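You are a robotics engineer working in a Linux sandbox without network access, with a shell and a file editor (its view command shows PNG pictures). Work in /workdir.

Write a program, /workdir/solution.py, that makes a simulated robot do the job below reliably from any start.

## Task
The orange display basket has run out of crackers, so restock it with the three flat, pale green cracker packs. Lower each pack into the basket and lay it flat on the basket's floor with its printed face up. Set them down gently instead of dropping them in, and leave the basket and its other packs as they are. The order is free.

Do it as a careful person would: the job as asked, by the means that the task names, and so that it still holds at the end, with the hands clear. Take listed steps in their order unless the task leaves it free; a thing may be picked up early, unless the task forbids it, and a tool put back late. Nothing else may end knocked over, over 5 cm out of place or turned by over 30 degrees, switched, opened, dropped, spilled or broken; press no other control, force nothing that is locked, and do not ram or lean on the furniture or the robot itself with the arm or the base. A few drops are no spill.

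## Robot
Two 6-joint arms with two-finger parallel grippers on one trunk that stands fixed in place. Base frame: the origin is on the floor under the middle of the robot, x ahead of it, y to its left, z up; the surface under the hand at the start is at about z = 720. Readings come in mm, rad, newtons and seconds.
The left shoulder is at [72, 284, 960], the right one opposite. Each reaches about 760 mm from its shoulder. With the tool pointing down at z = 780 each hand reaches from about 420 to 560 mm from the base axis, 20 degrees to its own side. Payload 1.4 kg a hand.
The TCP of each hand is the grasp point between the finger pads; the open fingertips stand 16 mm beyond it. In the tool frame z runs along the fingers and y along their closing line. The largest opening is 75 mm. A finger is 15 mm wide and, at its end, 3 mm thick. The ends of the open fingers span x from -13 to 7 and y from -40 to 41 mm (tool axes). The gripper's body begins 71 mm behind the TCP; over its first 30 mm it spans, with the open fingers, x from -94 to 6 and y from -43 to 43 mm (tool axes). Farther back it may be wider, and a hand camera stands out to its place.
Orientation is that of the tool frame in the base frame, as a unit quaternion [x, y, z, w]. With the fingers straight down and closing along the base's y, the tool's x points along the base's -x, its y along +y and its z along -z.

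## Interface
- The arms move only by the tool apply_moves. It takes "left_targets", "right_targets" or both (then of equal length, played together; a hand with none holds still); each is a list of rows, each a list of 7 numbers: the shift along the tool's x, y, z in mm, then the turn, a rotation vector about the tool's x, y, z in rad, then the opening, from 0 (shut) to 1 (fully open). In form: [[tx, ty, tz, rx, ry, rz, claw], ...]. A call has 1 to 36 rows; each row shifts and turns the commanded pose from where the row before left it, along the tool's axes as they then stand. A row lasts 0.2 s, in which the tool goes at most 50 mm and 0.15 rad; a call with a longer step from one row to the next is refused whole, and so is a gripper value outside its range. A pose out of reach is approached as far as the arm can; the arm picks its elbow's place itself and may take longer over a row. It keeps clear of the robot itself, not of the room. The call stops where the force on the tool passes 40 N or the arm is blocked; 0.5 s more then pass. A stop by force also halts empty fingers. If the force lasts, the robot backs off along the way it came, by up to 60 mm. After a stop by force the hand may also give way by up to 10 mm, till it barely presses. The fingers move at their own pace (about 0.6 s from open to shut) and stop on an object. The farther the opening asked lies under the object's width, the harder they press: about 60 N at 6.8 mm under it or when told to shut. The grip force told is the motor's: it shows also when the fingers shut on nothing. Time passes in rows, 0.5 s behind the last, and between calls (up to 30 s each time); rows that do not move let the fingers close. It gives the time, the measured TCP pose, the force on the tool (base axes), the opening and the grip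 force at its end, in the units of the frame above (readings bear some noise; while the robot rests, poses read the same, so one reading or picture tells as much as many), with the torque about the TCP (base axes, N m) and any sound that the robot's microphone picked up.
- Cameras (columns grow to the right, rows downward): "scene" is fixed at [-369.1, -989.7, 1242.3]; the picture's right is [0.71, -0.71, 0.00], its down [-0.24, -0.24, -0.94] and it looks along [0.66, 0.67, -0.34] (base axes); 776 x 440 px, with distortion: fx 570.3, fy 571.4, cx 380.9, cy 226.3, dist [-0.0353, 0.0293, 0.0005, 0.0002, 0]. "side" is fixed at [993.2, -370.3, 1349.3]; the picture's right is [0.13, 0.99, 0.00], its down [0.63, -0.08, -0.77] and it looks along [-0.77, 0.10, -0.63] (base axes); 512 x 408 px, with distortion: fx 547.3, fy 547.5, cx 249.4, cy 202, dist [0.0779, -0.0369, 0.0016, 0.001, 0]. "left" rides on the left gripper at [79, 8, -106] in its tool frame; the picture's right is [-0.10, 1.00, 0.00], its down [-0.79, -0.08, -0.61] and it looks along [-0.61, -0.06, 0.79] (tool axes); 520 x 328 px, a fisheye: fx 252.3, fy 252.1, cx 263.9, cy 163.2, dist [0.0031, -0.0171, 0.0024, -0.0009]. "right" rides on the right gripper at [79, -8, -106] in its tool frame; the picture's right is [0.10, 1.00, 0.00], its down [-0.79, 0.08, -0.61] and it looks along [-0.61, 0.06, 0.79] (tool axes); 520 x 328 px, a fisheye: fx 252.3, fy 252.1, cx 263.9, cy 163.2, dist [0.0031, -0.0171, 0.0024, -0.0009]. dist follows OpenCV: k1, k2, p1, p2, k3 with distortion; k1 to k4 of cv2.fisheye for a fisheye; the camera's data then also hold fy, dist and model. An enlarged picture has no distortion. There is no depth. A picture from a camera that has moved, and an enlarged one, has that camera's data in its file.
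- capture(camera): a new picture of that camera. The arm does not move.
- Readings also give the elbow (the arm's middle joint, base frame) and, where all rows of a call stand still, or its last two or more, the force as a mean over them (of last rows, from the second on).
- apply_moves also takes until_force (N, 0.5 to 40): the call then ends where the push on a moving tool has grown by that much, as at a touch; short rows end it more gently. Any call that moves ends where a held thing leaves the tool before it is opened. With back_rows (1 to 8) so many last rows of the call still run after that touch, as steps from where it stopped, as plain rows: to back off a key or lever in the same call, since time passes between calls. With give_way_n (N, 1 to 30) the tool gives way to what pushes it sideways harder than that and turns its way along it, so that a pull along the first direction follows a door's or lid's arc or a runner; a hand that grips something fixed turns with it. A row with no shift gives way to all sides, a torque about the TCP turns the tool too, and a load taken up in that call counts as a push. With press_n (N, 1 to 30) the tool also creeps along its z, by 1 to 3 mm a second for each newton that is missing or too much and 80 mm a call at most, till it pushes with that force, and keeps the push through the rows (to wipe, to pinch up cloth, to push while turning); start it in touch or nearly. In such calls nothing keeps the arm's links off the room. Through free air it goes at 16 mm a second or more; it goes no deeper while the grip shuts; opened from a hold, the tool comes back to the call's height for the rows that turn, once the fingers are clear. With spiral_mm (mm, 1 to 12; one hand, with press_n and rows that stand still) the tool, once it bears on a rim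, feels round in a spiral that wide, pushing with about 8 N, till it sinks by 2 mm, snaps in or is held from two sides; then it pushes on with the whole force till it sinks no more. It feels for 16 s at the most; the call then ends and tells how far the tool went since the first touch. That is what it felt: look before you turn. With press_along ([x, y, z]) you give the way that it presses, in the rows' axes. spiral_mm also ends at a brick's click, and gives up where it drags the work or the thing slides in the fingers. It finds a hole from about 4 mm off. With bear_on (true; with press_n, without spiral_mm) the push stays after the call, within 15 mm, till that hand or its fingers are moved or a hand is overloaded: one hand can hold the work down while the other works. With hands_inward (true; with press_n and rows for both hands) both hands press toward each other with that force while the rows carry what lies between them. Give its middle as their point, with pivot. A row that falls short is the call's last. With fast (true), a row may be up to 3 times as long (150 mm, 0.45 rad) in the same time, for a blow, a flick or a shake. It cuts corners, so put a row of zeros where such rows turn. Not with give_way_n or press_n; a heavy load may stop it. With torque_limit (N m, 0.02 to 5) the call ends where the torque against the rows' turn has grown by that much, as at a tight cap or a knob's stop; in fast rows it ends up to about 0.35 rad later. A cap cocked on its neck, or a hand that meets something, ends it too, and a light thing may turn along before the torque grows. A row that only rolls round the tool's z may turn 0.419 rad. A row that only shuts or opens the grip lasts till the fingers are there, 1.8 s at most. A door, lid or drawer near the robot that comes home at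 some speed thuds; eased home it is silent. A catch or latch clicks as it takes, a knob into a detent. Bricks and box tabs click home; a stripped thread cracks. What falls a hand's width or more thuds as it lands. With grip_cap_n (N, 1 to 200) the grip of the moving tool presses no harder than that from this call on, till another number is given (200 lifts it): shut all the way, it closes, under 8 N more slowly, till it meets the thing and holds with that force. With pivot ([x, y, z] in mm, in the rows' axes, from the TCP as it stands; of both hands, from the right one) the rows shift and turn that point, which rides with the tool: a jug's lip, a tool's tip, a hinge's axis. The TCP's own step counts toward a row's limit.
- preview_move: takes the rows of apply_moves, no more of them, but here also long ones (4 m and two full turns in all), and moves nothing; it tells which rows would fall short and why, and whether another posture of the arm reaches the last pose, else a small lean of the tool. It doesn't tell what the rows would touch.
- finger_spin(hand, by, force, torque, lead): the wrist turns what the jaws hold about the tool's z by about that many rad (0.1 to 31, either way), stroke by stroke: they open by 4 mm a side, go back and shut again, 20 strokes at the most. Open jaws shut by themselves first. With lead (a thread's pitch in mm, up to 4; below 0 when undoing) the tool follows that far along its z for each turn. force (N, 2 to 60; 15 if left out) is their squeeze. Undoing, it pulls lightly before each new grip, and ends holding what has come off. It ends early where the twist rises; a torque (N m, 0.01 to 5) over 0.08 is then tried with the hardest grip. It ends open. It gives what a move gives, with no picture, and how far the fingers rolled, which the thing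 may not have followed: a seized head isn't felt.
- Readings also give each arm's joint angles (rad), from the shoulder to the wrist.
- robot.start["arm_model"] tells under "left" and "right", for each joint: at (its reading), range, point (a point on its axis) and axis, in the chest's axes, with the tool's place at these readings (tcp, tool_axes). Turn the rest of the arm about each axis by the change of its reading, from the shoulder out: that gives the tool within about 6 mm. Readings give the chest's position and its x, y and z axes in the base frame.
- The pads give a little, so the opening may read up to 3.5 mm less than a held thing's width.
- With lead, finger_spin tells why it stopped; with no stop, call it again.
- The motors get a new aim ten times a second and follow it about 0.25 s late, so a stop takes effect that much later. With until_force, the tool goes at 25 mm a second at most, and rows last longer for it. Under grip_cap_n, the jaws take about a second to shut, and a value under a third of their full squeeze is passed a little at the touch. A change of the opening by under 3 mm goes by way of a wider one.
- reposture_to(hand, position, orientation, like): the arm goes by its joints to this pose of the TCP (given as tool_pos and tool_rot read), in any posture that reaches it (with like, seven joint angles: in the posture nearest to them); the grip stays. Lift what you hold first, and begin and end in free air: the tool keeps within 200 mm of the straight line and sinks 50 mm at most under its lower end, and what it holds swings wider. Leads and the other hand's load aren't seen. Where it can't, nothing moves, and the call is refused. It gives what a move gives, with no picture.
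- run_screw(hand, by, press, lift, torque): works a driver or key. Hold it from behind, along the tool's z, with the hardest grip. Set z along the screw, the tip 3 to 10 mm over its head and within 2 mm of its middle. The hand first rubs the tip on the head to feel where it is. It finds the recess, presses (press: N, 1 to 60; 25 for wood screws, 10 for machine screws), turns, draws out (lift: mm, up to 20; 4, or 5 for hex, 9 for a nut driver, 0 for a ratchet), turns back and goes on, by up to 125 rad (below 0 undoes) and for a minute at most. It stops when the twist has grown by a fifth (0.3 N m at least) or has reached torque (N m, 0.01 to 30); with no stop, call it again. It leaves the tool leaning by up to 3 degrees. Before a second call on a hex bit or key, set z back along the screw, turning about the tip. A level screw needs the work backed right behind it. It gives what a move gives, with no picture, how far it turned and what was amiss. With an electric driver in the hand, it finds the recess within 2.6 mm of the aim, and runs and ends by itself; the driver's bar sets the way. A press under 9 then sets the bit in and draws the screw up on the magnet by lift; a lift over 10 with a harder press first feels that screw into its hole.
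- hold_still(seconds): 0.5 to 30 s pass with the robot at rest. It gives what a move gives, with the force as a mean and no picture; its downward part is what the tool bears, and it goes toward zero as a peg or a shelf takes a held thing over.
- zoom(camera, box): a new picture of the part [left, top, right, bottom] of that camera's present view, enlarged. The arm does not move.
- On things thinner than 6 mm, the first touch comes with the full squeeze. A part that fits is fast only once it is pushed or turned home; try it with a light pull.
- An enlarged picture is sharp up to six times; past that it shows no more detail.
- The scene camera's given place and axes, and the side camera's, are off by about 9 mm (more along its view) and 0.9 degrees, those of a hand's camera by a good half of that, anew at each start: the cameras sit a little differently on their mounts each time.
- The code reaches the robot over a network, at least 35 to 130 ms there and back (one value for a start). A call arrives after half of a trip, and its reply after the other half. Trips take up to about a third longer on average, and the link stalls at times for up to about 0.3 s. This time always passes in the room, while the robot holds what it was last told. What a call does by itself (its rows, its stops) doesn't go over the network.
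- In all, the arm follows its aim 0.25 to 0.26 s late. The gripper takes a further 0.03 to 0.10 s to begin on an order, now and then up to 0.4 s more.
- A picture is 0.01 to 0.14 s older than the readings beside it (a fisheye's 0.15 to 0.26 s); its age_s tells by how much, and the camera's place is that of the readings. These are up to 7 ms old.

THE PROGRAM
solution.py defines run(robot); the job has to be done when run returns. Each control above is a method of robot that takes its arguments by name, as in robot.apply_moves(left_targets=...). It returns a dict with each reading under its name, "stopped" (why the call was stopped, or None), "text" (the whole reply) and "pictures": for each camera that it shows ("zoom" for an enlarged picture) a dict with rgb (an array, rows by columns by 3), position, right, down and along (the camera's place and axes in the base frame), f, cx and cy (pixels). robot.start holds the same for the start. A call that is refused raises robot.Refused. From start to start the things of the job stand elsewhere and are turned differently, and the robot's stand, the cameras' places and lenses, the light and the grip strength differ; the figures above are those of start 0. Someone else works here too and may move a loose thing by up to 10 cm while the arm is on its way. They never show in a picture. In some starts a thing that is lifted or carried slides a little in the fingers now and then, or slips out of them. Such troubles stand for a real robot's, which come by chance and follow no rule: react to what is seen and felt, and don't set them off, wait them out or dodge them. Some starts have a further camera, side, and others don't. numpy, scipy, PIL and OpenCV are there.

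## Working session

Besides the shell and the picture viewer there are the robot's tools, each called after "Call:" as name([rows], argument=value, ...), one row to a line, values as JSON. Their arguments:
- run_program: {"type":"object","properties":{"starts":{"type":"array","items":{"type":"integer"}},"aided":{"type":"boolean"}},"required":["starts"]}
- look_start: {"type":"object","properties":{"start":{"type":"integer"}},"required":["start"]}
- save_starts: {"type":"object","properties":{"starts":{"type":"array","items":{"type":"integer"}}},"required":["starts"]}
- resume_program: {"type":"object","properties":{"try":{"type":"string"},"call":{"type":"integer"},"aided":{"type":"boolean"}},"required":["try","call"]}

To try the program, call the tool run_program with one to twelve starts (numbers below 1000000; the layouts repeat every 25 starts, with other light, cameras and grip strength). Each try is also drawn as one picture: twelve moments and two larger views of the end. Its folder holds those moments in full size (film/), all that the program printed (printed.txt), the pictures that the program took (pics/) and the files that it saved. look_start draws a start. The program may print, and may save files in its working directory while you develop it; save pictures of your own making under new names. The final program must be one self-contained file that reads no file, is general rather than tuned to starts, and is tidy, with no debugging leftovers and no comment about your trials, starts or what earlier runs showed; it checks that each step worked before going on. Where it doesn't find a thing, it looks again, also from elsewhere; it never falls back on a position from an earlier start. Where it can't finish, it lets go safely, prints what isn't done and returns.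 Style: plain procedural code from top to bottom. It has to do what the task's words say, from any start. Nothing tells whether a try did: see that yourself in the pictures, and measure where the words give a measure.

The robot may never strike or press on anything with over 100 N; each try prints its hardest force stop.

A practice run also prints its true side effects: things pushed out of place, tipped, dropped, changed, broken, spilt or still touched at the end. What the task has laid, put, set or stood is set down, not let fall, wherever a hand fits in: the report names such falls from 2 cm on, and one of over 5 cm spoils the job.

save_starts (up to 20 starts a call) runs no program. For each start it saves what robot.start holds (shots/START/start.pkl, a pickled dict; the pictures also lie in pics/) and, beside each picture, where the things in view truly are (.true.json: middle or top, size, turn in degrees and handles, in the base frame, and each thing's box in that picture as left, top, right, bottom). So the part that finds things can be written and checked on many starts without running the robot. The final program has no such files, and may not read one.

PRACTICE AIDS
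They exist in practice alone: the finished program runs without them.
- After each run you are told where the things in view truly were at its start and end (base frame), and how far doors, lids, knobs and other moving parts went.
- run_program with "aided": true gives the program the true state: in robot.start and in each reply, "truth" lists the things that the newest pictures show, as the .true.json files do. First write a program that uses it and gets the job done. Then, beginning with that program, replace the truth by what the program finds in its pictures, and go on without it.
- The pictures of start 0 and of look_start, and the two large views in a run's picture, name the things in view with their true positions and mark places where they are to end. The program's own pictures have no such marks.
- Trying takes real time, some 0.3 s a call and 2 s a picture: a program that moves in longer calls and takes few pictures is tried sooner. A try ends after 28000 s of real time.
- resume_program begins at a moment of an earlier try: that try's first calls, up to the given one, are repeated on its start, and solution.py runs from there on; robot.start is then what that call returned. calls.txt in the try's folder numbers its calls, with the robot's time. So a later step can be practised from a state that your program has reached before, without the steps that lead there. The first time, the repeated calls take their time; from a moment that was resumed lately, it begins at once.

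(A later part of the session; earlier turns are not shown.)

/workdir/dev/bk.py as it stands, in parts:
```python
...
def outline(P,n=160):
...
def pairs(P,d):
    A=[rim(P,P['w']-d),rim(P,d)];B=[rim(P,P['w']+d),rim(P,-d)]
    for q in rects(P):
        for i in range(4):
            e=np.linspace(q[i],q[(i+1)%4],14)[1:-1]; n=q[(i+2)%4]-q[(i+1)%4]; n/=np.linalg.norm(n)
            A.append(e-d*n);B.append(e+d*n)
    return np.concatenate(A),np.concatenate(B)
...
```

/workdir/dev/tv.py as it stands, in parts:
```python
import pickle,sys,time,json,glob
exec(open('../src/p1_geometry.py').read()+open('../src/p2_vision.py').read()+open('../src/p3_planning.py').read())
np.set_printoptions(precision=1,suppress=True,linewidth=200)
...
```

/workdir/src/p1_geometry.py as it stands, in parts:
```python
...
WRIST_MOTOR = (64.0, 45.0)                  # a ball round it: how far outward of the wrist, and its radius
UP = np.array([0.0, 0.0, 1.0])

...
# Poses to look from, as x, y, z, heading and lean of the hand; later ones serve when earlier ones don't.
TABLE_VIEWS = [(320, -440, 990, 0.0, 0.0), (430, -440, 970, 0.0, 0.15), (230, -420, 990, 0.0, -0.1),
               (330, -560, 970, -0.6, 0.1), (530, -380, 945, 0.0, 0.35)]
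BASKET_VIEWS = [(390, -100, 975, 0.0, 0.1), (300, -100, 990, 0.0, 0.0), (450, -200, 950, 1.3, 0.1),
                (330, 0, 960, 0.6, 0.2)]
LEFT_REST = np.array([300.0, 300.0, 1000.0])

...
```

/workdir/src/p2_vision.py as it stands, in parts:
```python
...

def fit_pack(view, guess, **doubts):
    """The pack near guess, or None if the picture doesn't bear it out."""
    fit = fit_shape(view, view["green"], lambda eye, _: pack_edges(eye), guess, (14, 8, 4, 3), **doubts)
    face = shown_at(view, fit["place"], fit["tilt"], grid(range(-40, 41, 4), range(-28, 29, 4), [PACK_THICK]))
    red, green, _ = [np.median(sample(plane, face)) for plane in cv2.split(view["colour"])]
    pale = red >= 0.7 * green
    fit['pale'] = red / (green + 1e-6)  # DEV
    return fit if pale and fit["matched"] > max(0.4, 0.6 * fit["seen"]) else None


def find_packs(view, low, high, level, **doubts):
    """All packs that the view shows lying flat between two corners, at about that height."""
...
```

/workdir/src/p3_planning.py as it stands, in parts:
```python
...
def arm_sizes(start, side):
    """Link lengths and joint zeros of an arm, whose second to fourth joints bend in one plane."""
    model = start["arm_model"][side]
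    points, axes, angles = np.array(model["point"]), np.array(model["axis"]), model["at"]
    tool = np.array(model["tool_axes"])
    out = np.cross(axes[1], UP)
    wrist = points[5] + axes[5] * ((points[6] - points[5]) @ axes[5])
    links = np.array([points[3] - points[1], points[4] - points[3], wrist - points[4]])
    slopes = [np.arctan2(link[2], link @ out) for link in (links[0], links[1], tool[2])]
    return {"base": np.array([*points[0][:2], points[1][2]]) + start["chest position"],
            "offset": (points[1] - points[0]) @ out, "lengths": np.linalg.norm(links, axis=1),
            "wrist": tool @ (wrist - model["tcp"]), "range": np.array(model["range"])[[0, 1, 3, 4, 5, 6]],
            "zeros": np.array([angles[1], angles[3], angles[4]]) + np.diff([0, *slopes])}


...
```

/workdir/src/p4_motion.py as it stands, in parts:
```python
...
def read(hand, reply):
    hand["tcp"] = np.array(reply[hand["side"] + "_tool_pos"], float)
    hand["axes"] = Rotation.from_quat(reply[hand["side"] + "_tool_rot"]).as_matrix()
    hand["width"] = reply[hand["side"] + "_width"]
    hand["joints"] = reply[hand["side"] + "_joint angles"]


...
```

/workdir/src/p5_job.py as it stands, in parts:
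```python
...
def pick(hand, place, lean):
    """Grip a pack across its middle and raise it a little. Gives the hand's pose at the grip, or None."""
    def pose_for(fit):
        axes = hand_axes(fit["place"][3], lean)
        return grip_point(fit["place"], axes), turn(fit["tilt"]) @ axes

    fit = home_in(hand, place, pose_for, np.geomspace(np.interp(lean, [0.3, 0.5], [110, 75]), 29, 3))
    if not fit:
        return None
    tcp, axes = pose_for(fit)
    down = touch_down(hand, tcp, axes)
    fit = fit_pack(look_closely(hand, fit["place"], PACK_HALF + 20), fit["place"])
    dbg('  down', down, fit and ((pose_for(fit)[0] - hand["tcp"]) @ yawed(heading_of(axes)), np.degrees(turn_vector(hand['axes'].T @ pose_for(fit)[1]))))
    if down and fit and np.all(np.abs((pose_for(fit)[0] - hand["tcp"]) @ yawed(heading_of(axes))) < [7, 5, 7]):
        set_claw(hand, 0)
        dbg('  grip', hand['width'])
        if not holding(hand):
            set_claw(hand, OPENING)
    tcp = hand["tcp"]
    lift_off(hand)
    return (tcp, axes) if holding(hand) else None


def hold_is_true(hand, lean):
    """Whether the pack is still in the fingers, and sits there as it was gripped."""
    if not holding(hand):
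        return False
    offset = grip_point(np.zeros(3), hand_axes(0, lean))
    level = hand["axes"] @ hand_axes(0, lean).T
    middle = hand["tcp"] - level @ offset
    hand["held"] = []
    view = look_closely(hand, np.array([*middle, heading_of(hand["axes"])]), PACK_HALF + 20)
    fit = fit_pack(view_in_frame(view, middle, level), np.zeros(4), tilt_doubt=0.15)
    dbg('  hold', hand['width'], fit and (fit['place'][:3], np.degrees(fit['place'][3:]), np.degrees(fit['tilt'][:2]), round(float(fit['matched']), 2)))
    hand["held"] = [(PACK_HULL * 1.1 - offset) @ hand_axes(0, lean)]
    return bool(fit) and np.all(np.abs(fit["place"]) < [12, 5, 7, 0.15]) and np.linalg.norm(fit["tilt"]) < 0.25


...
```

View /workdir/dev/a.png

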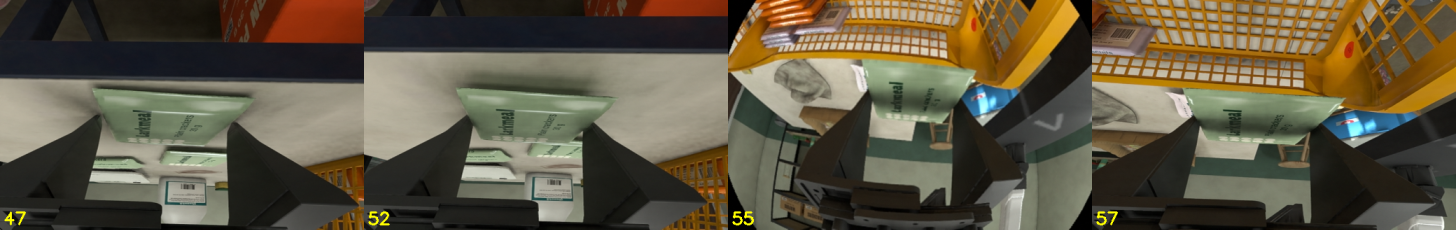

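```bash
cd /workdir && python3 - <<'E'
def sub(p,*pairs):
    s=open(p).read()
    for a,b in zip(pairs[::2],pairs[1::2]):
        assert s.count(a)==1,(p,a,s.count(a)); s=s.replace(a,b)
    open(p,'w').write(s)
open('dev/ed.py','w').write('''def sub(p,*pairs):
    p='/workdir/src/'+{1:'p1_geometry',2:'p2_vision',3:'p3_planning',4:'p4_motion',5:'p5_job'}[p]+'.py'; s=open(p).read()
    for a,b in zip(pairs[::2],pairs[1::2]):
        assert s.count(a)==1,(p,a,s.count(a)); s=s.replace(a,b)
    open(p,'w').write(s)
''')
sub('src/p1_geometry.py','(320, -440, 990, 0.0, 0.0)','(320, -440, 985, 0.0, 0.0)','(230, -420, 990, 0.0, -0.1)','(230, -420, 975, 0.0, -0.1)','(300, -100, 990, 0.0, 0.0)','(300, -100, 980, 0.0, 0.0)','300.0, 300.0, 1000.0','300.0, 300.0, 970.0',
'UP = np.array','WRIST_PITCH = 1.41                          # bent farther down than this, the wrist doesn\'t follow well\nUP = np.array')
sub('src/p3_planning.py','''    return {"base": np''','''    ranges = np.array(model["range"])[[0, 1, 3, 4, 5, 6]]
    ranges[3, 1] = min(ranges[3, 1], WRIST_PITCH)
    return {"base": np''','"range": np.array(model["range"])[[0, 1, 3, 4, 5, 6]],','"range": ranges,')
sub('src/p2_vision.py','def fit_pack(view, guess, **doubts):\n    """The pack near guess, or None if the picture doesn\'t bear it out."""','def fit_pack(view, guess, share=0.4, **doubts):\n    """The pack near guess, or None if the picture doesn\'t bear out that share of its outline."""','fit["matched"] > max(0.4, 0.6 * fit["seen"]) else None\n\n\ndef find_packs','fit["matched"] > share * max(1, 1.5 * fit["seen"]) else None\n\n\ndef find_packs')
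sub('src/p5_job.py','np.zeros(4), tilt_doubt=0.15)','np.zeros(4), share=0.3, tilt_doubt=0.15)','PACK_HALF + 20), fit["place"])','PACK_HALF + 20), fit["place"], share=0.3)')
E
sh dev/mk.sh
```

```text
(no output)
```

Call:
run_program(starts=[10,12,13,15,16,17,18,19,20,22,24,27])

```text
start 10: the program ran to its end; ended at 274 s after 263 calls; force stops 0; side effects: none; picture: runs/020_start10/film.png
truly, at the start (base frame, mm): cracker pack middle [411.0, -419.0, 725.0], turned 12.0 degrees; orange display basket top [474.0, -99.0, 726.0], turned -9.0 degrees; cracker pack middle [510.0, -390.0, 725.0], turned -90.0 degrees; cracker pack middle [635.0, -387.0, 725.0], turned -115.0 degrees; sandwich biscuit pack middle [368.0, -53.0, 753.0], turned -11.0 degrees; sandwich biscuit pack middle [366.0, -68.0, 753.0], turned -10.0 degrees; sandwich biscuit pack middle [373.0, -38.0, 753.0], turned -11.0 degrees; sandwich biscuit pack middle [367.0, -84.0, 753.0], turned -11.0 degrees; sandwich biscuit pack middle [375.0, -22.0, 753.0], turned -11.0 degrees; sandwich biscuit pack middle [364.0, -100.0, 753.0], turned -10.0 degrees; sandwich biscuit pack middle [358.0, -114.0, 753.0], turned -11.0 degrees; sandwich biscuit pack middle [380.0, -7.0, 753.0], turned -11.0 degrees; sandwich biscuit pack middle [358.0, -130.0, 753.0], turned -11.0 degrees; sandwich biscuit pack middle [384.0, 8.0, 753.0], turned -11.0 degrees; sandwich biscuit pack middle [353.0, -145.0, 753.0], turned -11.0 degrees; sandwich biscuit pack middle [384.0, 24.0, 753.0], turned -11.0 degrees
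truly, at the end (base frame, mm): cracker pack middle [600.0, -97.0, 731.0], turned -12.0 degrees; orange display basket top [474.0, -98.0, 726.0], turned -9.0 degrees; cracker pack middle [520.0, -48.0, 731.0], turned -100.0 degrees; cracker pack middle [530.0, -175.0, 731.0], turned 171.0 degrees; crisp bag middle [417.0, 358.0, 741.0], turned 3.0 degrees; crisp bag middle [455.0, 209.0, 741.0], turned -89.0 degrees; tea biscuit pack middle [311.0, -209.0, 759.0], turned -9.0 degrees; tea biscuit pack middle [312.0, -198.0, 759.0], turned -9.0 degrees; tea biscuit pack middle [315.0, -186.0, 759.0], turned -9.0 degrees; tea biscuit pack middle [409.0, -200.0, 759.0], turned -9.0 degrees; sandwich biscuit pack middle [357.0, -177.0, 753.0], turned -11.0 degrees; sandwich biscuit pack middle [384.0, 24.0, 753.0], turned -11.0 degrees; sandwich biscuit pack middle [364.0, -162.0, 753.0], turned -10.0 degrees; sandwich biscuit pack middle [384.0, 8.0, 753.0], turned -11.0 degrees; sandwich biscuit pack middle [353.0, -145.0, 753.0], turned -11.0 degrees; sandwich biscuit pack middle [380.0, -7.0, 753.0], turned -11.0 degrees
truly, parts that move: spray bottle trigger turns from 0 (shut) to 20 (open) degrees: -0 at the start, -0 to -0 on the way, -0 at the end; kitchen scale tare button slides from 0 (shut) to 2 (open) mm: -0 at the start, -0 to -0 on the way, -0 at the end
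All three cracker packs lie on the basket's floor.

start 12: the program ran to its end; ended at 354 s after 303 calls; force stops 0; side effects: none; picture: runs/020_start12/film.png
truly, at the start (base frame, mm): cracker pack middle [403.0, -505.0, 725.0], turned 114.0 degrees; orange display basket top [526.0, -98.0, 726.0], turned 177.0 degrees; cracker pack middle [540.0, -384.0, 725.0], turned -73.0 degrees; cracker pack middle [655.0, -395.0, 725.0], turned 98.0 degrees; display basket middle [526.0, -103.0, 802.0], turned 177.0 degrees; tea biscuit pack middle [581.0, 11.0, 759.0], turned 177.0 degrees; crisp bag middle [455.0, 209.0, 741.0], turned -89.0 degrees; sandwich biscuit pack middle [629.0, -210.0, 753.0], turned 175.0 degrees; sandwich biscuit pack middle [626.0, -194.0, 753.0], turned 175.0 degrees; sandwich biscuit pack middle [629.0, -23.0, 753.0], turned 175.0 degrees; sandwich biscuit pack middle [630.0, -179.0, 753.0], turned 175.0 degrees; sandwich biscuit pack middle [635.0, -7.0, 753.0], turned 175.0 degrees; sandwich biscuit pack middle [635.0, -86.0, 753.0], turned 175.0 degrees; sandwich biscuit pack middle [639.0, -54.0, 753.0], turned 175.0 degrees; sandwich biscuit pack middle [634.0, -101.0, 753.0], turned 175.0 degrees; sandwich biscuit pack middle [640.0, -70.0, 753.0], turned 175.0 degrees
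truly, at the end (base frame, mm): cracker pack middle [500.0, -65.0, 731.0], turned -94.0 degrees; orange display basket top [526.0, -97.0, 726.0], turned 177.0 degrees; cracker pack middle [419.0, -25.0, 731.0], turned 86.0 degrees; cracker pack middle [482.0, -171.0, 731.0], turned 177.0 degrees; crisp bag middle [417.0, 358.0, 741.0], turned 3.0 degrees; crisp bag middle [455.0, 209.0, 741.0], turned -89.0 degrees; display basket middle [526.0, -103.0, 802.0], turned 177.0 degrees
truly, parts that move: spray bottle trigger turns from 0 (shut) to 20 (open) degrees: -0 at the start, -0 to -0 on the way, -0 at the end; basket lid turns from 0 (shut) to 180 (open) degrees: 180 at the start, 180 to 180 on the way, 180 at the end; kitchen scale tare button slides from 0 (shut) to 2 (open) mm: -0 at the start, -0 to -0 on the way, -0 at the end
All three cracker packs lie on the basket's floor.

start 13: the program ran to its end; ended at 490 s after 441 calls; force stops 0; side effects: none; picture: runs/020_start13/film.png
truly, at the start (base frame, mm): cracker pack middle [353.0, -436.0, 725.0], turned 42.0 degrees; orange display basket top [413.0, -84.0, 726.0], turned -6.0 degrees; cracker pack middle [460.0, -390.0, 725.0], turned -90.0 degrees; cracker pack middle [631.0, -396.0, 725.0], turned -116.0 degrees; sandwich biscuit pack middle [310.0, -13.0, 753.0], turned -8.0 degrees; sandwich biscuit pack middle [314.0, 3.0, 753.0], turned -8.0 degrees; sandwich biscuit pack middle [309.0, -28.0, 753.0], turned -8.0 degrees; sandwich biscuit pack middle [318.0, 18.0, 753.0], turned -8.0 degrees; sandwich biscuit pack middle [305.0, -43.0, 753.0], turned -8.0 degrees; sandwich biscuit pack middle [317.0, 34.0, 753.0], turned -8.0 degrees; sandwich biscuit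 pack middle [304.0, -59.0, 753.0], turned -7.0 degrees; sandwich biscuit pack middle [306.0, -75.0, 753.0], turned -8.0 degrees; sandwich biscuit pack middle [304.0, -90.0, 753.0], turned -7.0 degrees; sandwich biscuit pack middle [298.0, -105.0, 753.0], turned -8.0 degrees; sandwich biscuit pack middle [299.0, -121.0, 753.0], turned -8.0 degrees; sandwich biscuit pack middle [295.0, -136.0, 753.0], turned -8.0 degrees
truly, at the end (base frame, mm): cracker pack middle [499.0, -172.0, 731.0], turned -6.0 degrees; orange display basket top [413.0, -84.0, 726.0], turned -6.0 degrees; cracker pack middle [430.0, -60.0, 731.0], turned -6.0 degrees; cracker pack middle [532.0, -33.0, 731.0], turned -96.0 degrees; crisp bag middle [367.0, 358.0, 741.0], turned 3.0 degrees; crisp bag middle [405.0, 209.0, 741.0], turned -89.0 degrees; tea biscuit pack middle [255.0, -203.0, 759.0], turned -6.0 degrees; tea biscuit pack middle [353.0, -189.0, 759.0], turned -6.0 degrees; tea biscuit pack middle [257.0, -191.0, 759.0], turned -6.0 degrees; sandwich biscuit pack middle [317.0, 34.0, 753.0], turned -8.0 degrees; tea biscuit pack middle [258.0, -180.0, 759.0], turned -6.0 degrees; sandwich biscuit pack middle [318.0, 18.0, 753.0], turned -8.0 degrees; sandwich biscuit pack middle [301.0, -168.0, 753.0], turned -8.0 degrees; sandwich biscuit pack middle [314.0, 3.0, 753.0], turned -8.0 degrees; sandwich biscuit pack middle [307.0, -153.0, 753.0], turned -8.0 degrees; sandwich biscuit pack middle [310.0, -13.0, 753.0], turned -8.0 degrees
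truly, parts that move: basket lid turns from 0 (shut) to 180 (open) degrees: 180 at the start, 180 to 180 on the way, 180 at the end; spray bottle trigger turns from 0 (shut) to 20 (open) degrees: -0 at the start, -0 to -0 on the way, -0 at the end; kitchen scale tare button slides from 0 (shut) to 2 (open) mm: -0 at the start, -0 to -0 on the way, -0 at the end
The pack can't be laid as planned, so it goes back to where it was.
The pack can't be laid as planned, so it goes back to where it was.
The pack can't be laid as planned, so it goes back to where it was.
All three cracker packs lie on the basket's floor.

start 15: the program ran to its end; ended at 15 s after 24 calls; force stops 0; side effects: none; picture: runs/020_start15/film.png
truly, at the start (base frame, mm): cracker pack middle [511.0, -384.0, 725.0], turned -172.0 degrees; orange display basket top [501.0, -92.0, 726.0], turned -174.0 degrees; cracker pack middle [561.0, -505.0, 725.0], turned -134.0 degrees; cracker pack middle [662.0, -380.0, 725.0], turned -171.0 degrees; display basket middle [502.0, -97.0, 802.0], turned -174.0 degrees; tea biscuit pack middle [537.0, 25.0, 759.0], turned -174.0 degrees; crisp bag middle [455.0, 209.0, 741.0], turned -89.0 degrees; sandwich biscuit pack middle [590.0, 0.0, 753.0], turned -175.0 degrees; sandwich biscuit pack middle [593.0, 16.0, 753.0], turned -175.0 degrees; sandwich biscuit pack middle [605.0, -30.0, 753.0], turned -175.0 degrees; sandwich biscuit pack middle [606.0, -14.0, 753.0], turned -175.0 degrees; sandwich biscuit pack middle [607.0, -61.0, 753.0], turned -175.0 degrees; sandwich biscuit pack middle [609.0, -45.0, 753.0], turned -175.0 degrees; sandwich biscuit pack middle [608.0, -77.0, 753.0], turned -175.0 degrees; sandwich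 biscuit pack middle [614.0, -92.0, 753.0], turned -175.0 degrees; sandwich biscuit pack middle [616.0, -107.0, 753.0], turned -175.0 degrees
truly, at the end (base frame, mm): cracker pack middle [511.0, -384.0, 725.0], turned -172.0 degrees; orange display basket top [501.0, -92.0, 726.0], turned -174.0 degrees; cracker pack middle [561.0, -505.0, 725.0], turned -134.0 degrees; cracker pack middle [662.0, -380.0, 725.0], turned -171.0 degrees; crisp bag middle [417.0, 358.0, 741.0], turned 3.0 degrees; crisp bag middle [455.0, 209.0, 741.0], turned -89.0 degrees; basket lid middle [11.0, -496.0, 605.0], turned to 180.0 degrees (shut 0.0, open 180.0); tea biscuit pack middle [537.0, 25.0, 759.0], turned -174.0 degrees
truly, parts that move: basket lid turns from 0 (shut) to 180 (open) degrees: 180 at the start, 180 to 180 on the way, 180 at the end
The arm didn't get to its aim: it is out of reach
The arm didn't get to its aim: it is out of reach
The arm didn't get to its aim: it is out of reach
The arm didn't get to its aim: it is out of reach
The arm didn't get to its aim: it is out of reach
The arm didn't get to its aim: it is out of reach
Not done: the hand's camera doesn't show the fingertips clearly, so no pack was moved.

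start 16: the program ran to its end; ended at 271 s after 259 calls; force stops 0; side effects: none; picture: runs/020_start16/film.png
truly, at the start (base frame, mm): cracker pack middle [406.0, -477.0, 725.0], turned 1.0 degrees; orange display basket top [489.0, -109.0, 726.0], turned 1.0 degrees; cracker pack middle [483.0, -361.0, 725.0], turned -154.0 degrees; cracker pack middle [634.0, -397.0, 725.0], turned 9.0 degrees; sandwich biscuit pack middle [378.0, -5.0, 753.0], turned 0.0 degrees; sandwich biscuit pack middle [381.0, -21.0, 753.0], turned 0.0 degrees; sandwich biscuit pack middle [379.0, -36.0, 753.0], turned 0.0 degrees; sandwich biscuit pack middle [378.0, -52.0, 753.0], turned 0.0 degrees; sandwich biscuit pack middle [379.0, -68.0, 753.0], turned 0.0 degrees; sandwich biscuit pack middle [376.0, -83.0, 753.0], turned 0.0 degrees; sandwich biscuit pack middle [377.0, -99.0, 753.0], turned 0.0 degrees; sandwich biscuit pack middle [381.0, -114.0, 753.0], turned 0.0 degrees; sandwich biscuit pack middle [381.0, -130.0, 753.0], turned 0.0 degrees; sandwich biscuit pack middle [378.0, -146.0, 753.0], turned 0.0 degrees; sandwich biscuit pack middle [381.0, -161.0, 753.0], turned 0.0 degrees; sandwich biscuit pack middle [379.0, -177.0, 753.0], turned 0.0 degrees
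truly, at the end (base frame, mm): cracker pack middle [610.0, -57.0, 731.0], turned 2.0 degrees; orange display basket top [489.0, -108.0, 726.0], turned 2.0 degrees; cracker pack middle [555.0, -180.0, 731.0], turned -179.0 degrees; cracker pack middle [522.0, -81.0, 731.0], turned 91.0 degrees; crisp bag middle [417.0, 358.0, 741.0], turned 3.0 degrees; crisp bag middle [455.0, 209.0, 741.0], turned -89.0 degrees; tea biscuit pack middle [349.0, -248.0, 759.0], turned 2.0 degrees; tea biscuit pack middle [348.0, -236.0, 759.0], turned 2.0 degrees; tea biscuit pack middle [348.0, -225.0, 759.0], turned 2.0 degrees; sandwich biscuit pack middle [389.0, -208.0, 753.0], turned 0.0 degrees; tea biscuit pack middle [444.0, -221.0, 759.0], turned 2.0 degrees; sandwich biscuit pack middle [393.0, -192.0, 753.0], turned 0.0 degrees; sandwich biscuit pack middle [379.0, -177.0, 753.0], turned 0.0 degrees; sandwich biscuit pack middle [381.0, -161.0, 753.0], turned 0.0 degrees; sandwich biscuit pack middle [378.0, -145.0, 753.0], turned 0.0 degrees; sandwich biscuit pack middle [378.0, -5.0, 753.0], turned 0.0 degrees
truly, parts that move: basket lid turns from 0 (shut) to 180 (open) degrees: 180 at the start, 180 to 180 on the way, 180 at the end; spray bottle trigger turns from 0 (shut) to 20 (open) degrees: -0 at the start, -0 to -0 on the way, -0 at the end; kitchen scale tare button slides from 0 (shut) to 2 (open) mm: -0 at the start, -0 to -0 on the way, -0 at the end
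All three cracker packs lie on the basket's floor.

start 17: the program ran to its end; ended at 275 s after 256 calls; force stops 1, the hardest at 40 N; side effects: none; picture: runs/020_start17/film.png
truly, at the start (base frame, mm): cracker pack middle [349.0, -437.0, 725.0], turned -174.0 degrees; orange display basket top [449.0, -70.0, 726.0], turned -90.0 degrees; cracker pack middle [469.0, -366.0, 725.0], turned 75.0 degrees; cracker pack middle [523.0, -508.0, 725.0], turned -47.0 degrees; tea biscuit pack middle [338.0, -21.0, 759.0], turned -90.0 degrees; tea biscuit pack middle [313.0, 74.0, 759.0], turned -90.0 degrees; tea biscuit pack middle [325.0, 74.0, 759.0], turned -90.0 degrees; sandwich biscuit pack middle [353.0, 33.0, 753.0], turned -92.0 degrees; tea biscuit pack middle [337.0, 74.0, 759.0], turned -90.0 degrees; sandwich biscuit pack middle [369.0, 28.0, 753.0], turned -91.0 degrees; sandwich biscuit pack middle [384.0, 42.0, 753.0], turned -92.0 degrees; sandwich biscuit pack middle [400.0, 40.0, 753.0], turned -91.0 degrees; sandwich biscuit pack middle [415.0, 42.0, 753.0], turned -91.0 degrees; sandwich biscuit pack middle [431.0, 38.0, 753.0], turned -91.0 degrees; sandwich biscuit pack middle [447.0, 38.0, 753.0], turned -91.0 degrees; display basket middle [455.0, -70.0, 802.0], turned -90.0 degrees
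truly, at the end (base frame, mm): cracker pack middle [506.0, -180.0, 731.0], turned -179.0 degrees; orange display basket top [449.0, -70.0, 726.0], turned -90.0 degrees; cracker pack middle [397.0, -181.0, 731.0], turned 0.0 degrees; cracker pack middle [441.0, -93.0, 731.0], turned 0.0 degrees; crisp bag middle [367.0, 358.0, 741.0], turned 3.0 degrees; crisp bag middle [405.0, 209.0, 741.0], turned -89.0 degrees; tea biscuit pack middle [313.0, 74.0, 759.0], turned -90.0 degrees; tea biscuit pack middle [325.0, 74.0, 759.0], turned -90.0 degrees; tea biscuit pack middle [337.0, 74.0, 759.0], turned -90.0 degrees; sandwich biscuit pack middle [384.0, 42.0, 753.0], turned -91.0 degrees; sandwich biscuit pack middle [353.0, 33.0, 753.0], turned -92.0 degrees; sandwich biscuit pack middle [400.0, 40.0, 753.0], turned -91.0 degrees; sandwich biscuit pack middle [369.0, 28.0, 753.0], turned -91.0 degrees; sandwich biscuit pack middle [415.0, 42.0, 753.0], turned -91.0 degrees; sandwich biscuit pack middle [431.0, 38.0, 753.0], turned -91.0 degrees; sandwich biscuit pack middle [447.0, 38.0, 753.0], turned -91.0 degrees
truly, parts that move: spray bottle trigger turns from 0 (shut) to 20 (open) degrees: -0 at the start, -0 to -0 on the way, -0 at the end; kitchen scale tare button slides from 0 (shut) to 2 (open) mm: -0 at the start, -0 to -0 on the way, -0 at the end
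The arm didn't get to its aim: stopped in row 1 (right hand): the force on the tool passed its limit at 40 N (the readings are from after the stop); the commanded pose is now the measured one
All three cracker packs lie on the basket's floor.

start 18: the program ran to its end; ended at 147 s after 273 calls; force stops 0; side effects: none; picture: runs/020_start18/film.png
truly, at the start (base frame, mm): cracker pack middle [356.0, -446.0, 725.0], turned 13.0 degrees; orange display basket top [449.0, -70.0, 726.0], turned -90.0 degrees; cracker pack middle [492.0, -396.0, 725.0], turned -79.0 degrees; cracker pack middle [654.0, -375.0, 725.0], turned -120.0 degrees; tea biscuit pack middle [338.0, -21.0, 759.0], turned -90.0 degrees; sandwich biscuit pack middle [353.0, 33.0, 753.0], turned -92.0 degrees; tea biscuit pack middle [313.0, 74.0, 759.0], turned -90.0 degrees; sandwich biscuit pack middle [369.0, 28.0, 753.0], turned -91.0 degrees; tea biscuit pack middle [325.0, 74.0, 759.0], turned -90.0 degrees; tea biscuit pack middle [337.0, 74.0, 759.0], turned -90.0 degrees; sandwich biscuit pack middle [384.0, 42.0, 753.0], turned -92.0 degrees; sandwich biscuit pack middle [400.0, 40.0, 753.0], turned -91.0 degrees; sandwich biscuit pack middle [415.0, 42.0, 753.0], turned -91.0 degrees; display basket middle [455.0, -70.0, 802.0], turned -90.0 degrees; sandwich biscuit pack middle [431.0, 38.0, 753.0], turned -91.0 degrees; sandwich biscuit pack middle [447.0, 38.0, 753.0], turned -91.0 degrees
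truly, at the end (base frame, mm): cracker pack middle [356.0, -446.0, 725.0], turned 13.0 degrees; orange display basket top [449.0, -70.0, 726.0], turned -90.0 degrees; cracker pack middle [492.0, -396.0, 725.0], turned -79.0 degrees; cracker pack middle [654.0, -375.0, 725.0], turned -120.0 degrees; crisp bag middle [367.0, 358.0, 741.0], turned 3.0 degrees; crisp bag middle [405.0, 209.0, 741.0], turned -89.0 degrees; tea biscuit pack middle [313.0, 74.0, 759.0], turned -90.0 degrees; tea biscuit pack middle [325.0, 74.0, 759.0], turned -90.0 degrees; tea biscuit pack middle [337.0, 74.0, 759.0], turned -90.0 degrees; sandwich biscuit pack middle [384.0, 42.0, 753.0], turned -92.0 degrees; sandwich biscuit pack middle [353.0, 33.0, 753.0], turned -92.0 degrees; sandwich biscuit pack middle [400.0, 40.0, 753.0], turned -91.0 degrees; sandwich biscuit pack middle [369.0, 28.0, 753.0], turned -91.0 degrees; sandwich biscuit pack middle [415.0, 42.0, 753.0], turned -91.0 degrees; sandwich biscuit pack middle [431.0, 38.0, 753.0], turned -91.0 degrees; sandwich biscuit pack middle [447.0, 38.0, 753.0], turned -91.0 degrees
 arm didn't get to its aim: it is out of reach
The arm didn't get to its aim: it is out of reach
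The arm didn't get to its aim: it is out of reach
The arm didn't get to its aim: it is out of reach
The arm didn't get to its aim: it is out of reach
The arm didn't get to its aim: it is out of reach
The arm didn't get to its aim: it is out of reach
The arm didn't get to its aim: it is out of reach
The arm didn't get to its aim: it is out of reach
The arm didn't get to its aim: it is out of reach
The arm didn't get to its aim: it is out of reach
The arm didn't get to its aim: it is out of reach
The arm didn't get to its aim: it is out of reach
The arm didn't get to its aim: it is out of reach
The arm didn't get to its aim: it is out of reach
The arm didn't get to its aim: it is out of reach
The arm didn't get to its aim: it is out of reach
The arm didn't get to its aim: it is out of reach
The arm didn't get to its aim: it is out of reach
The arm didn't get to its aim: it is out of reach
The arm didn't get to its aim: it is out of reach
The arm didn't get to its aim: it is out of reach
The arm didn't get to its aim: it is out of reach
The arm didn't get to its aim: it is out of reach
The arm didn't get to its aim: it is out of reach
The arm didn't get to its aim: it is out of reach
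The arm didn't get to its aim: it is out of reach
The arm didn't get to its aim: it is out of reach
The arm didn't get to its aim: it is out of reach
The arm didn't get to its aim: it is out of reach
The arm didn't get to its aim: it is out of reach
The arm didn't get to its aim: it is out of reach
The arm didn't get to its aim: it is out of reach
The arm didn't get to its aim: it is out of reach
The arm didn't get to its aim: it is out of reach
The arm didn't get to its aim: it is out of reach
The arm didn't get to its aim: it is out of reach
The arm didn't get to its aim: it is out of reach
The arm didn't get to its aim: it is out of reach
The arm didn't get to its aim: it is out of reach
The arm didn't get to its aim: it is out of reach
The arm didn't get to its aim: it is out of reach
The arm didn't get to its aim: it is out of reach
The arm didn't get to its aim: it is out of reach
The arm didn't get to its aim: it is out of reach
The arm didn't get to its aim: it is out of reach
The arm didn't get to its aim: it is out of reach
The arm didn't get to its aim: it is out of reach
The arm didn't get to its aim: it is out of reach
Not done: not all packs could be laid in the basket.

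start 19: the program ran to its end; ended at 462 s after 398 calls; force stops 0; side effects: none; picture: runs/020_start19/film.png
truly, at the start (base frame, mm): cracker pack middle [358.0, -519.0, 725.0], turned 102.0 degrees; orange display basket top [494.0, -100.0, 726.0], turned 1.0 degrees; cracker pack middle [453.0, -375.0, 725.0], turned -148.0 degrees; cracker pack middle [496.0, -495.0, 725.0], turned 97.0 degrees; sandwich biscuit pack middle [383.0, -41.0, 753.0], turned -1.0 degrees; sandwich biscuit pack middle [385.0, -26.0, 753.0], turned -1.0 degrees; sandwich biscuit pack middle [387.0, -10.0, 753.0], turned -1.0 degrees; sandwich biscuit pack middle [384.0, 6.0, 753.0], turned -1.0 degrees; sandwich biscuit pack middle [384.0, -57.0, 753.0], turned -1.0 degrees; sandwich biscuit pack middle [381.0, -73.0, 753.0], turned -1.0 degrees; sandwich biscuit pack middle [382.0, -88.0, 753.0], turned -1.0 degrees; sandwich biscuit pack middle [386.0, -104.0, 753.0], turned -1.0 degrees; sandwich biscuit pack middle [386.0, -119.0, 753.0], turned -1.0 degrees; sandwich biscuit pack middle [382.0, -135.0, 753.0], turned -1.0 degrees; sandwich biscuit pack middle [385.0, -150.0, 753.0], turned -1.0 degrees; tea biscuit pack middle [351.0, -237.0, 759.0], turned 1.0 degrees
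truly, at the end (base frame, mm): cracker pack middle [625.0, -79.0, 731.0], turned -179.0 degrees; orange display basket top [494.0, -99.0, 726.0], turned 1.0 degrees; cracker pack middle [527.0, -36.0, 731.0], turned -90.0 degrees; cracker pack middle [570.0, -173.0, 731.0], turned -179.0 degrees; crisp bag middle [367.0, 358.0, 741.0], turned 3.0 degrees; crisp bag middle [405.0, 209.0, 741.0], turned -89.0 degrees; tea biscuit pack middle [351.0, -237.0, 759.0], turned 1.0 degrees; tea biscuit pack middle [351.0, -225.0, 759.0], turned 1.0 degrees; tea biscuit pack middle [351.0, -213.0, 759.0], turned 1.0 degrees; sandwich biscuit pack middle [392.0, -197.0, 753.0], turned -1.0 degrees; tea biscuit pack middle [447.0, -211.0, 759.0], turned 1.0 degrees; sandwich biscuit pack middle [397.0, -181.0, 753.0], turned -1.0 degrees; sandwich biscuit pack middle [383.0, -166.0, 753.0], turned -1.0 degrees; sandwich biscuit pack middle [385.0, -150.0, 753.0], turned -1.0 degrees; sandwich biscuit pack middle [384.0, 6.0, 753.0], turned -1.0 degrees; sandwich biscuit pack middle [383.0, -135.0, 753.0], turned -1.0 degrees
truly, parts that move: spray bottle trigger turns from 0 (shut) to 20 (open) degrees: -0 at the start, -0 to -0 on the way, -0 at the end; kitchen scale tare button slides from 0 (shut) to 2 (open) mm: -0 at the start, -0 to -0 on the way, -0 at the end
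All three cracker packs lie on the basket's floor.

start 20: the program ran to its end; ended at 301 s after 281 calls; force stops 0; side effects: none; picture: runs/020_start20/film.png
truly, at the start (base frame, mm): cracker pack middle [400.0, -439.0, 725.0], turned 9.0 degrees; orange display basket top [472.0, -78.0, 726.0], turned -4.0 degrees; cracker pack middle [558.0, -508.0, 725.0], turned 169.0 degrees; cracker pack middle [603.0, -367.0, 725.0], turned -106.0 degrees; sandwich biscuit pack middle [361.0, -42.0, 753.0], turned -5.0 degrees; sandwich biscuit pack middle [365.0, -27.0, 753.0], turned -5.0 degrees; sandwich biscuit pack middle [366.0, -11.0, 753.0], turned -5.0 degrees; sandwich biscuit pack middle [361.0, -58.0, 753.0], turned -5.0 degrees; sandwich biscuit pack middle [369.0, 4.0, 753.0], turned -5.0 degrees; sandwich biscuit pack middle [364.0, -73.0, 753.0], turned -5.0 degrees; sandwich biscuit pack middle [372.0, 20.0, 753.0], turned -6.0 degrees; sandwich biscuit pack middle [362.0, -89.0, 753.0], turned -5.0 degrees; sandwich biscuit pack middle [370.0, 36.0, 753.0], turned -5.0 degrees; sandwich biscuit pack middle [358.0, -104.0, 753.0], turned -5.0 degrees; sandwich biscuit pack middle [359.0, -120.0, 753.0], turned -5.0 degrees; sandwich biscuit pack middle [356.0, -135.0, 753.0], turned -5.0 degrees
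truly, at the end (base frame, mm): cracker pack middle [488.0, -122.0, 731.0], turned 86.0 degrees; orange display basket top [472.0, -78.0, 726.0], turned -4.0 degrees; cracker pack middle [587.0, -131.0, 731.0], turned 176.0 degrees; cracker pack middle [522.0, -11.0, 731.0], turned 176.0 degrees; crisp bag middle [417.0, 358.0, 741.0], turned 3.0 degrees; crisp bag middle [455.0, 209.0, 741.0], turned -89.0 degrees; tea biscuit pack middle [319.0, -204.0, 759.0], turned -4.0 degrees; tea biscuit pack middle [319.0, -192.0, 759.0], turned -4.0 degrees; tea biscuit pack middle [321.0, -180.0, 759.0], turned -4.0 degrees; tea biscuit pack middle [416.0, -186.0, 759.0], turned -4.0 degrees; sandwich biscuit pack middle [370.0, 36.0, 753.0], turned -5.0 degrees; sandwich biscuit pack middle [362.0, -167.0, 753.0], turned -5.0 degrees; sandwich biscuit pack middle [372.0, 20.0, 753.0], turned -6.0 degrees; sandwich biscuit pack middle [368.0, -152.0, 753.0], turned -5.0 degrees; sandwich biscuit pack middle [369.0, 5.0, 753.0], turned -5.0 degrees; sandwich biscuit pack middle [356.0, -135.0, 753.0], turned -5.0 degrees
truly, parts that move: spray bottle trigger turns from 0 (shut) to 20 (open) degrees: -0 at the start, -0 to -0 on the way, -0 at the end; kitchen scale tare button slides from 0 (shut) to 2 (open) mm: -0 at the start, -0 to -0 on the way, -0 at the end
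All three cracker packs lie on the basket's floor.

start 22: the program ran to its end; ended at 331 s after 314 calls; force stops 0; side effects: none; picture: runs/020_start22/film.png
truly, at the start (base frame, mm): cracker pack middle [360.0, -390.0, 725.0], turned -90.0 degrees; orange display basket top [449.0, -70.0, 726.0], turned -90.0 degrees; cracker pack middle [465.0, -405.0, 725.0], turned 144.0 degrees; cracker pack middle [587.0, -376.0, 725.0], turned 84.0 degrees; tea biscuit pack middle [338.0, -22.0, 759.0], turned -90.0 degrees; tea biscuit pack middle [313.0, 74.0, 759.0], turned -90.0 degrees; tea biscuit pack middle [325.0, 74.0, 759.0], turned -90.0 degrees; sandwich biscuit pack middle [353.0, 33.0, 753.0], turned -92.0 degrees; tea biscuit pack middle [337.0, 74.0, 759.0], turned -90.0 degrees; sandwich biscuit pack middle [369.0, 28.0, 753.0], turned -91.0 degrees; sandwich biscuit pack middle [384.0, 42.0, 753.0], turned -92.0 degrees; sandwich biscuit pack middle [400.0, 40.0, 753.0], turned -91.0 degrees; sandwich biscuit pack middle [415.0, 42.0, 753.0], turned -91.0 degrees; sandwich biscuit pack middle [431.0, 38.0, 753.0], turned -91.0 degrees; sandwich biscuit pack middle [447.0, 38.0, 753.0], turned -91.0 degrees; display basket middle [455.0, -70.0, 802.0], turned -90.0 degrees
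truly, at the end (base frame, mm): cracker pack middle [509.0, -103.0, 731.0], turned 0.0 degrees; orange display basket top [449.0, -70.0, 726.0], turned -90.0 degrees; cracker pack middle [493.0, -190.0, 731.0], turned -180.0 degrees; cracker pack middle [388.0, -157.0, 731.0], turned -90.0 degrees; crisp bag middle [367.0, 358.0, 741.0], turned 3.0 degrees; crisp bag middle [405.0, 209.0, 741.0], turned -89.0 degrees; tea biscuit pack middle [313.0, 74.0, 759.0], turned -90.0 degrees; tea biscuit pack middle [325.0, 74.0, 759.0], turned -90.0 degrees; tea biscuit pack middle [337.0, 74.0, 759.0], turned -90.0 degrees; sandwich biscuit pack middle [384.0, 42.0, 753.0], turned -92.0 degrees; sandwich biscuit pack middle [353.0, 33.0, 753.0], turned -92.0 degrees; sandwich biscuit pack middle [400.0, 40.0, 753.0], turned -91.0 degrees; sandwich biscuit pack middle [369.0, 28.0, 753.0], turned -91.0 degrees; sandwich biscuit pack middle [415.0, 42.0, 753.0], turned -91.0 degrees; sandwich biscuit pack middle [431.0, 38.0, 753.0], turned -91.0 degrees; sandwich biscuit pack middle [447.0, 38.0, 753.0], turned -91.0 degrees
truly, parts that move: spray bottle trigger turns from 0 (shut) to 20 (open) degrees: -0 at the start, -0 to -0 on the way, -0 at the end; kitchen scale tare button slides from 0 (shut) to 2 (open) mm: -0 at the start, -0 to -0 on the way, -0 at the end
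All three cracker packs lie on the basket's floor.

start 24: the program ran to its end; ended at 278 s after 257 calls; force stops 0; side effects: none; picture: runs/020_start24/film.png
truly, at the start (base frame, mm): cracker pack middle [402.0, -483.0, 725.0], turned 180.0 degrees; orange display basket top [519.0, -73.0, 726.0], turned 179.0 degrees; cracker pack middle [514.0, -494.0, 725.0], turned -85.0 degrees; cracker pack middle [680.0, -394.0, 725.0], turned 128.0 degrees; display basket middle [519.0, -79.0, 802.0], turned 179.0 degrees; crisp bag middle [455.0, 209.0, 741.0], turned -89.0 degrees; tea biscuit pack middle [569.0, 37.0, 759.0], turned 179.0 degrees; sandwich biscuit pack middle [618.0, 6.0, 753.0], turned 178.0 degrees; basket lid middle [11.0, -496.0, 605.0], turned to 180.0 degrees (shut 0.0, open 180.0); sandwich biscuit pack middle [623.0, 22.0, 753.0], turned 178.0 degrees; sandwich biscuit pack middle [630.0, -25.0, 753.0], turned 178.0 degrees; sandwich biscuit pack middle [627.0, -56.0, 753.0], turned 178.0 degrees; sandwich biscuit pack middle [632.0, -10.0, 753.0], turned 178.0 degrees; sandwich biscuit pack middle [627.0, -72.0, 753.0], turned 178.0 degrees; sandwich biscuit pack middle [631.0, -41.0, 753.0], turned 178.0 degrees; sandwich biscuit pack middle [631.0, -88.0, 753.0], turned 178.0 degrees
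truly, at the end (base frame, mm): cracker pack middle [403.0, -25.0, 731.0], turned -91.0 degrees; orange display basket top [519.0, -73.0, 726.0], turned 179.0 degrees; cracker pack middle [497.0, -39.0, 731.0], turned 90.0 degrees; cracker pack middle [476.0, -144.0, 731.0], turned 180.0 degrees; crisp bag middle [417.0, 358.0, 741.0], turned 3.0 degrees; crisp bag middle [455.0, 209.0, 741.0], turned -89.0 degrees; tea biscuit pack middle [569.0, 37.0, 759.0], turned 179.0 degrees
truly, parts that move: basket lid turns from 0 (shut) to 180 (open) degrees: 180 at the start, 180 to 180 on the way, 180 at the end; spray bottle trigger turns from 0 (shut) to 20 (open) degrees: -0 at the start, -0 to -0 on the way, -0 at the end; kitchen scale tare button slides from 0 (shut) to 2 (open) mm: -0 at the start, -0 to -0 on the way, -0 at the end
All three cracker packs lie on the basket's floor.

start 27: the program ran to its end; ended at 377 s after 330 calls; force stops 0; side effects: none; picture: runs/020_start27/film.png
truly, at the start (base frame, mm): cracker pack middle [401.0, -409.0, 725.0], turned -52.0 degrees; orange display basket top [450.0, -118.0, 726.0], turned 0.0 degrees; cracker pack middle [518.0, -392.0, 725.0], turned 85.0 degrees; cracker pack middle [677.0, -366.0, 725.0], turned -100.0 degrees; sandwich biscuit pack middle [341.0, -12.0, 753.0], turned -1.0 degrees; sandwich biscuit pack middle [344.0, -27.0, 753.0], turned -1.0 degrees; sandwich biscuit pack middle [342.0, -43.0, 753.0], turned -1.0 degrees; sandwich biscuit pack middle [340.0, -59.0, 753.0], turned -1.0 degrees; sandwich biscuit pack middle [340.0, -74.0, 753.0], turned -1.0 degrees; sandwich biscuit pack middle [337.0, -90.0, 753.0], turned -1.0 degrees; sandwich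 biscuit pack middle [338.0, -106.0, 753.0], turned -1.0 degrees; sandwich biscuit pack middle [342.0, -121.0, 753.0], turned -1.0 degrees; sandwich biscuit pack middle [342.0, -137.0, 753.0], turned -1.0 degrees; sandwich biscuit pack middle [338.0, -152.0, 753.0], turned -1.0 degrees; tea biscuit pack middle [307.0, -254.0, 759.0], turned 0.0 degrees; tea biscuit pack middle [306.0, -243.0, 759.0], turned 0.0 degrees
truly, at the end (base frame, mm): cracker pack middle [469.0, -78.0, 731.0], turned 0.0 degrees; orange display basket top [450.0, -118.0, 726.0], turned 0.0 degrees; cracker pack middle [531.0, -190.0, 731.0], turned -89.0 degrees; cracker pack middle [575.0, -64.0, 731.0], turned -178.0 degrees; crisp bag middle [417.0, 358.0, 741.0], turned 3.0 degrees; tea biscuit pack middle [306.0, -254.0, 759.0], turned 0.0 degrees; crisp bag middle [455.0, 209.0, 741.0], turned -89.0 degrees; tea biscuit pack middle [306.0, -243.0, 759.0], turned 0.0 degrees; tea biscuit pack middle [307.0, -231.0, 759.0], turned 0.0 degrees; tea biscuit pack middle [402.0, -229.0, 759.0], turned 0.0 degrees; sandwich biscuit pack middle [347.0, -215.0, 753.0], turned -1.0 degrees; sandwich biscuit pack middle [352.0, -199.0, 753.0], turned -1.0 degrees; sandwich biscuit pack middle [338.0, -184.0, 753.0], turned -1.0 degrees; sandwich biscuit pack middle [340.0, -168.0, 753.0], turned -1.0 degrees; sandwich biscuit pack middle [338.0, -152.0, 753.0], turned -1.0 degrees; sandwich biscuit pack middle [342.0, -137.0, 753.0], turned -1.0 degrees
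truly, parts that move: spray bottle trigger turns from 0 (shut) to 20 (open) degrees: -0 at the start, -0 to -0 on the way, -0 at the end; kitchen scale tare button slides from 0 (shut) to 2 (open) mm: -0 at the start, -0 to -0 on the way, -0 at the end
All three cracker packs lie on the basket's floor.
```

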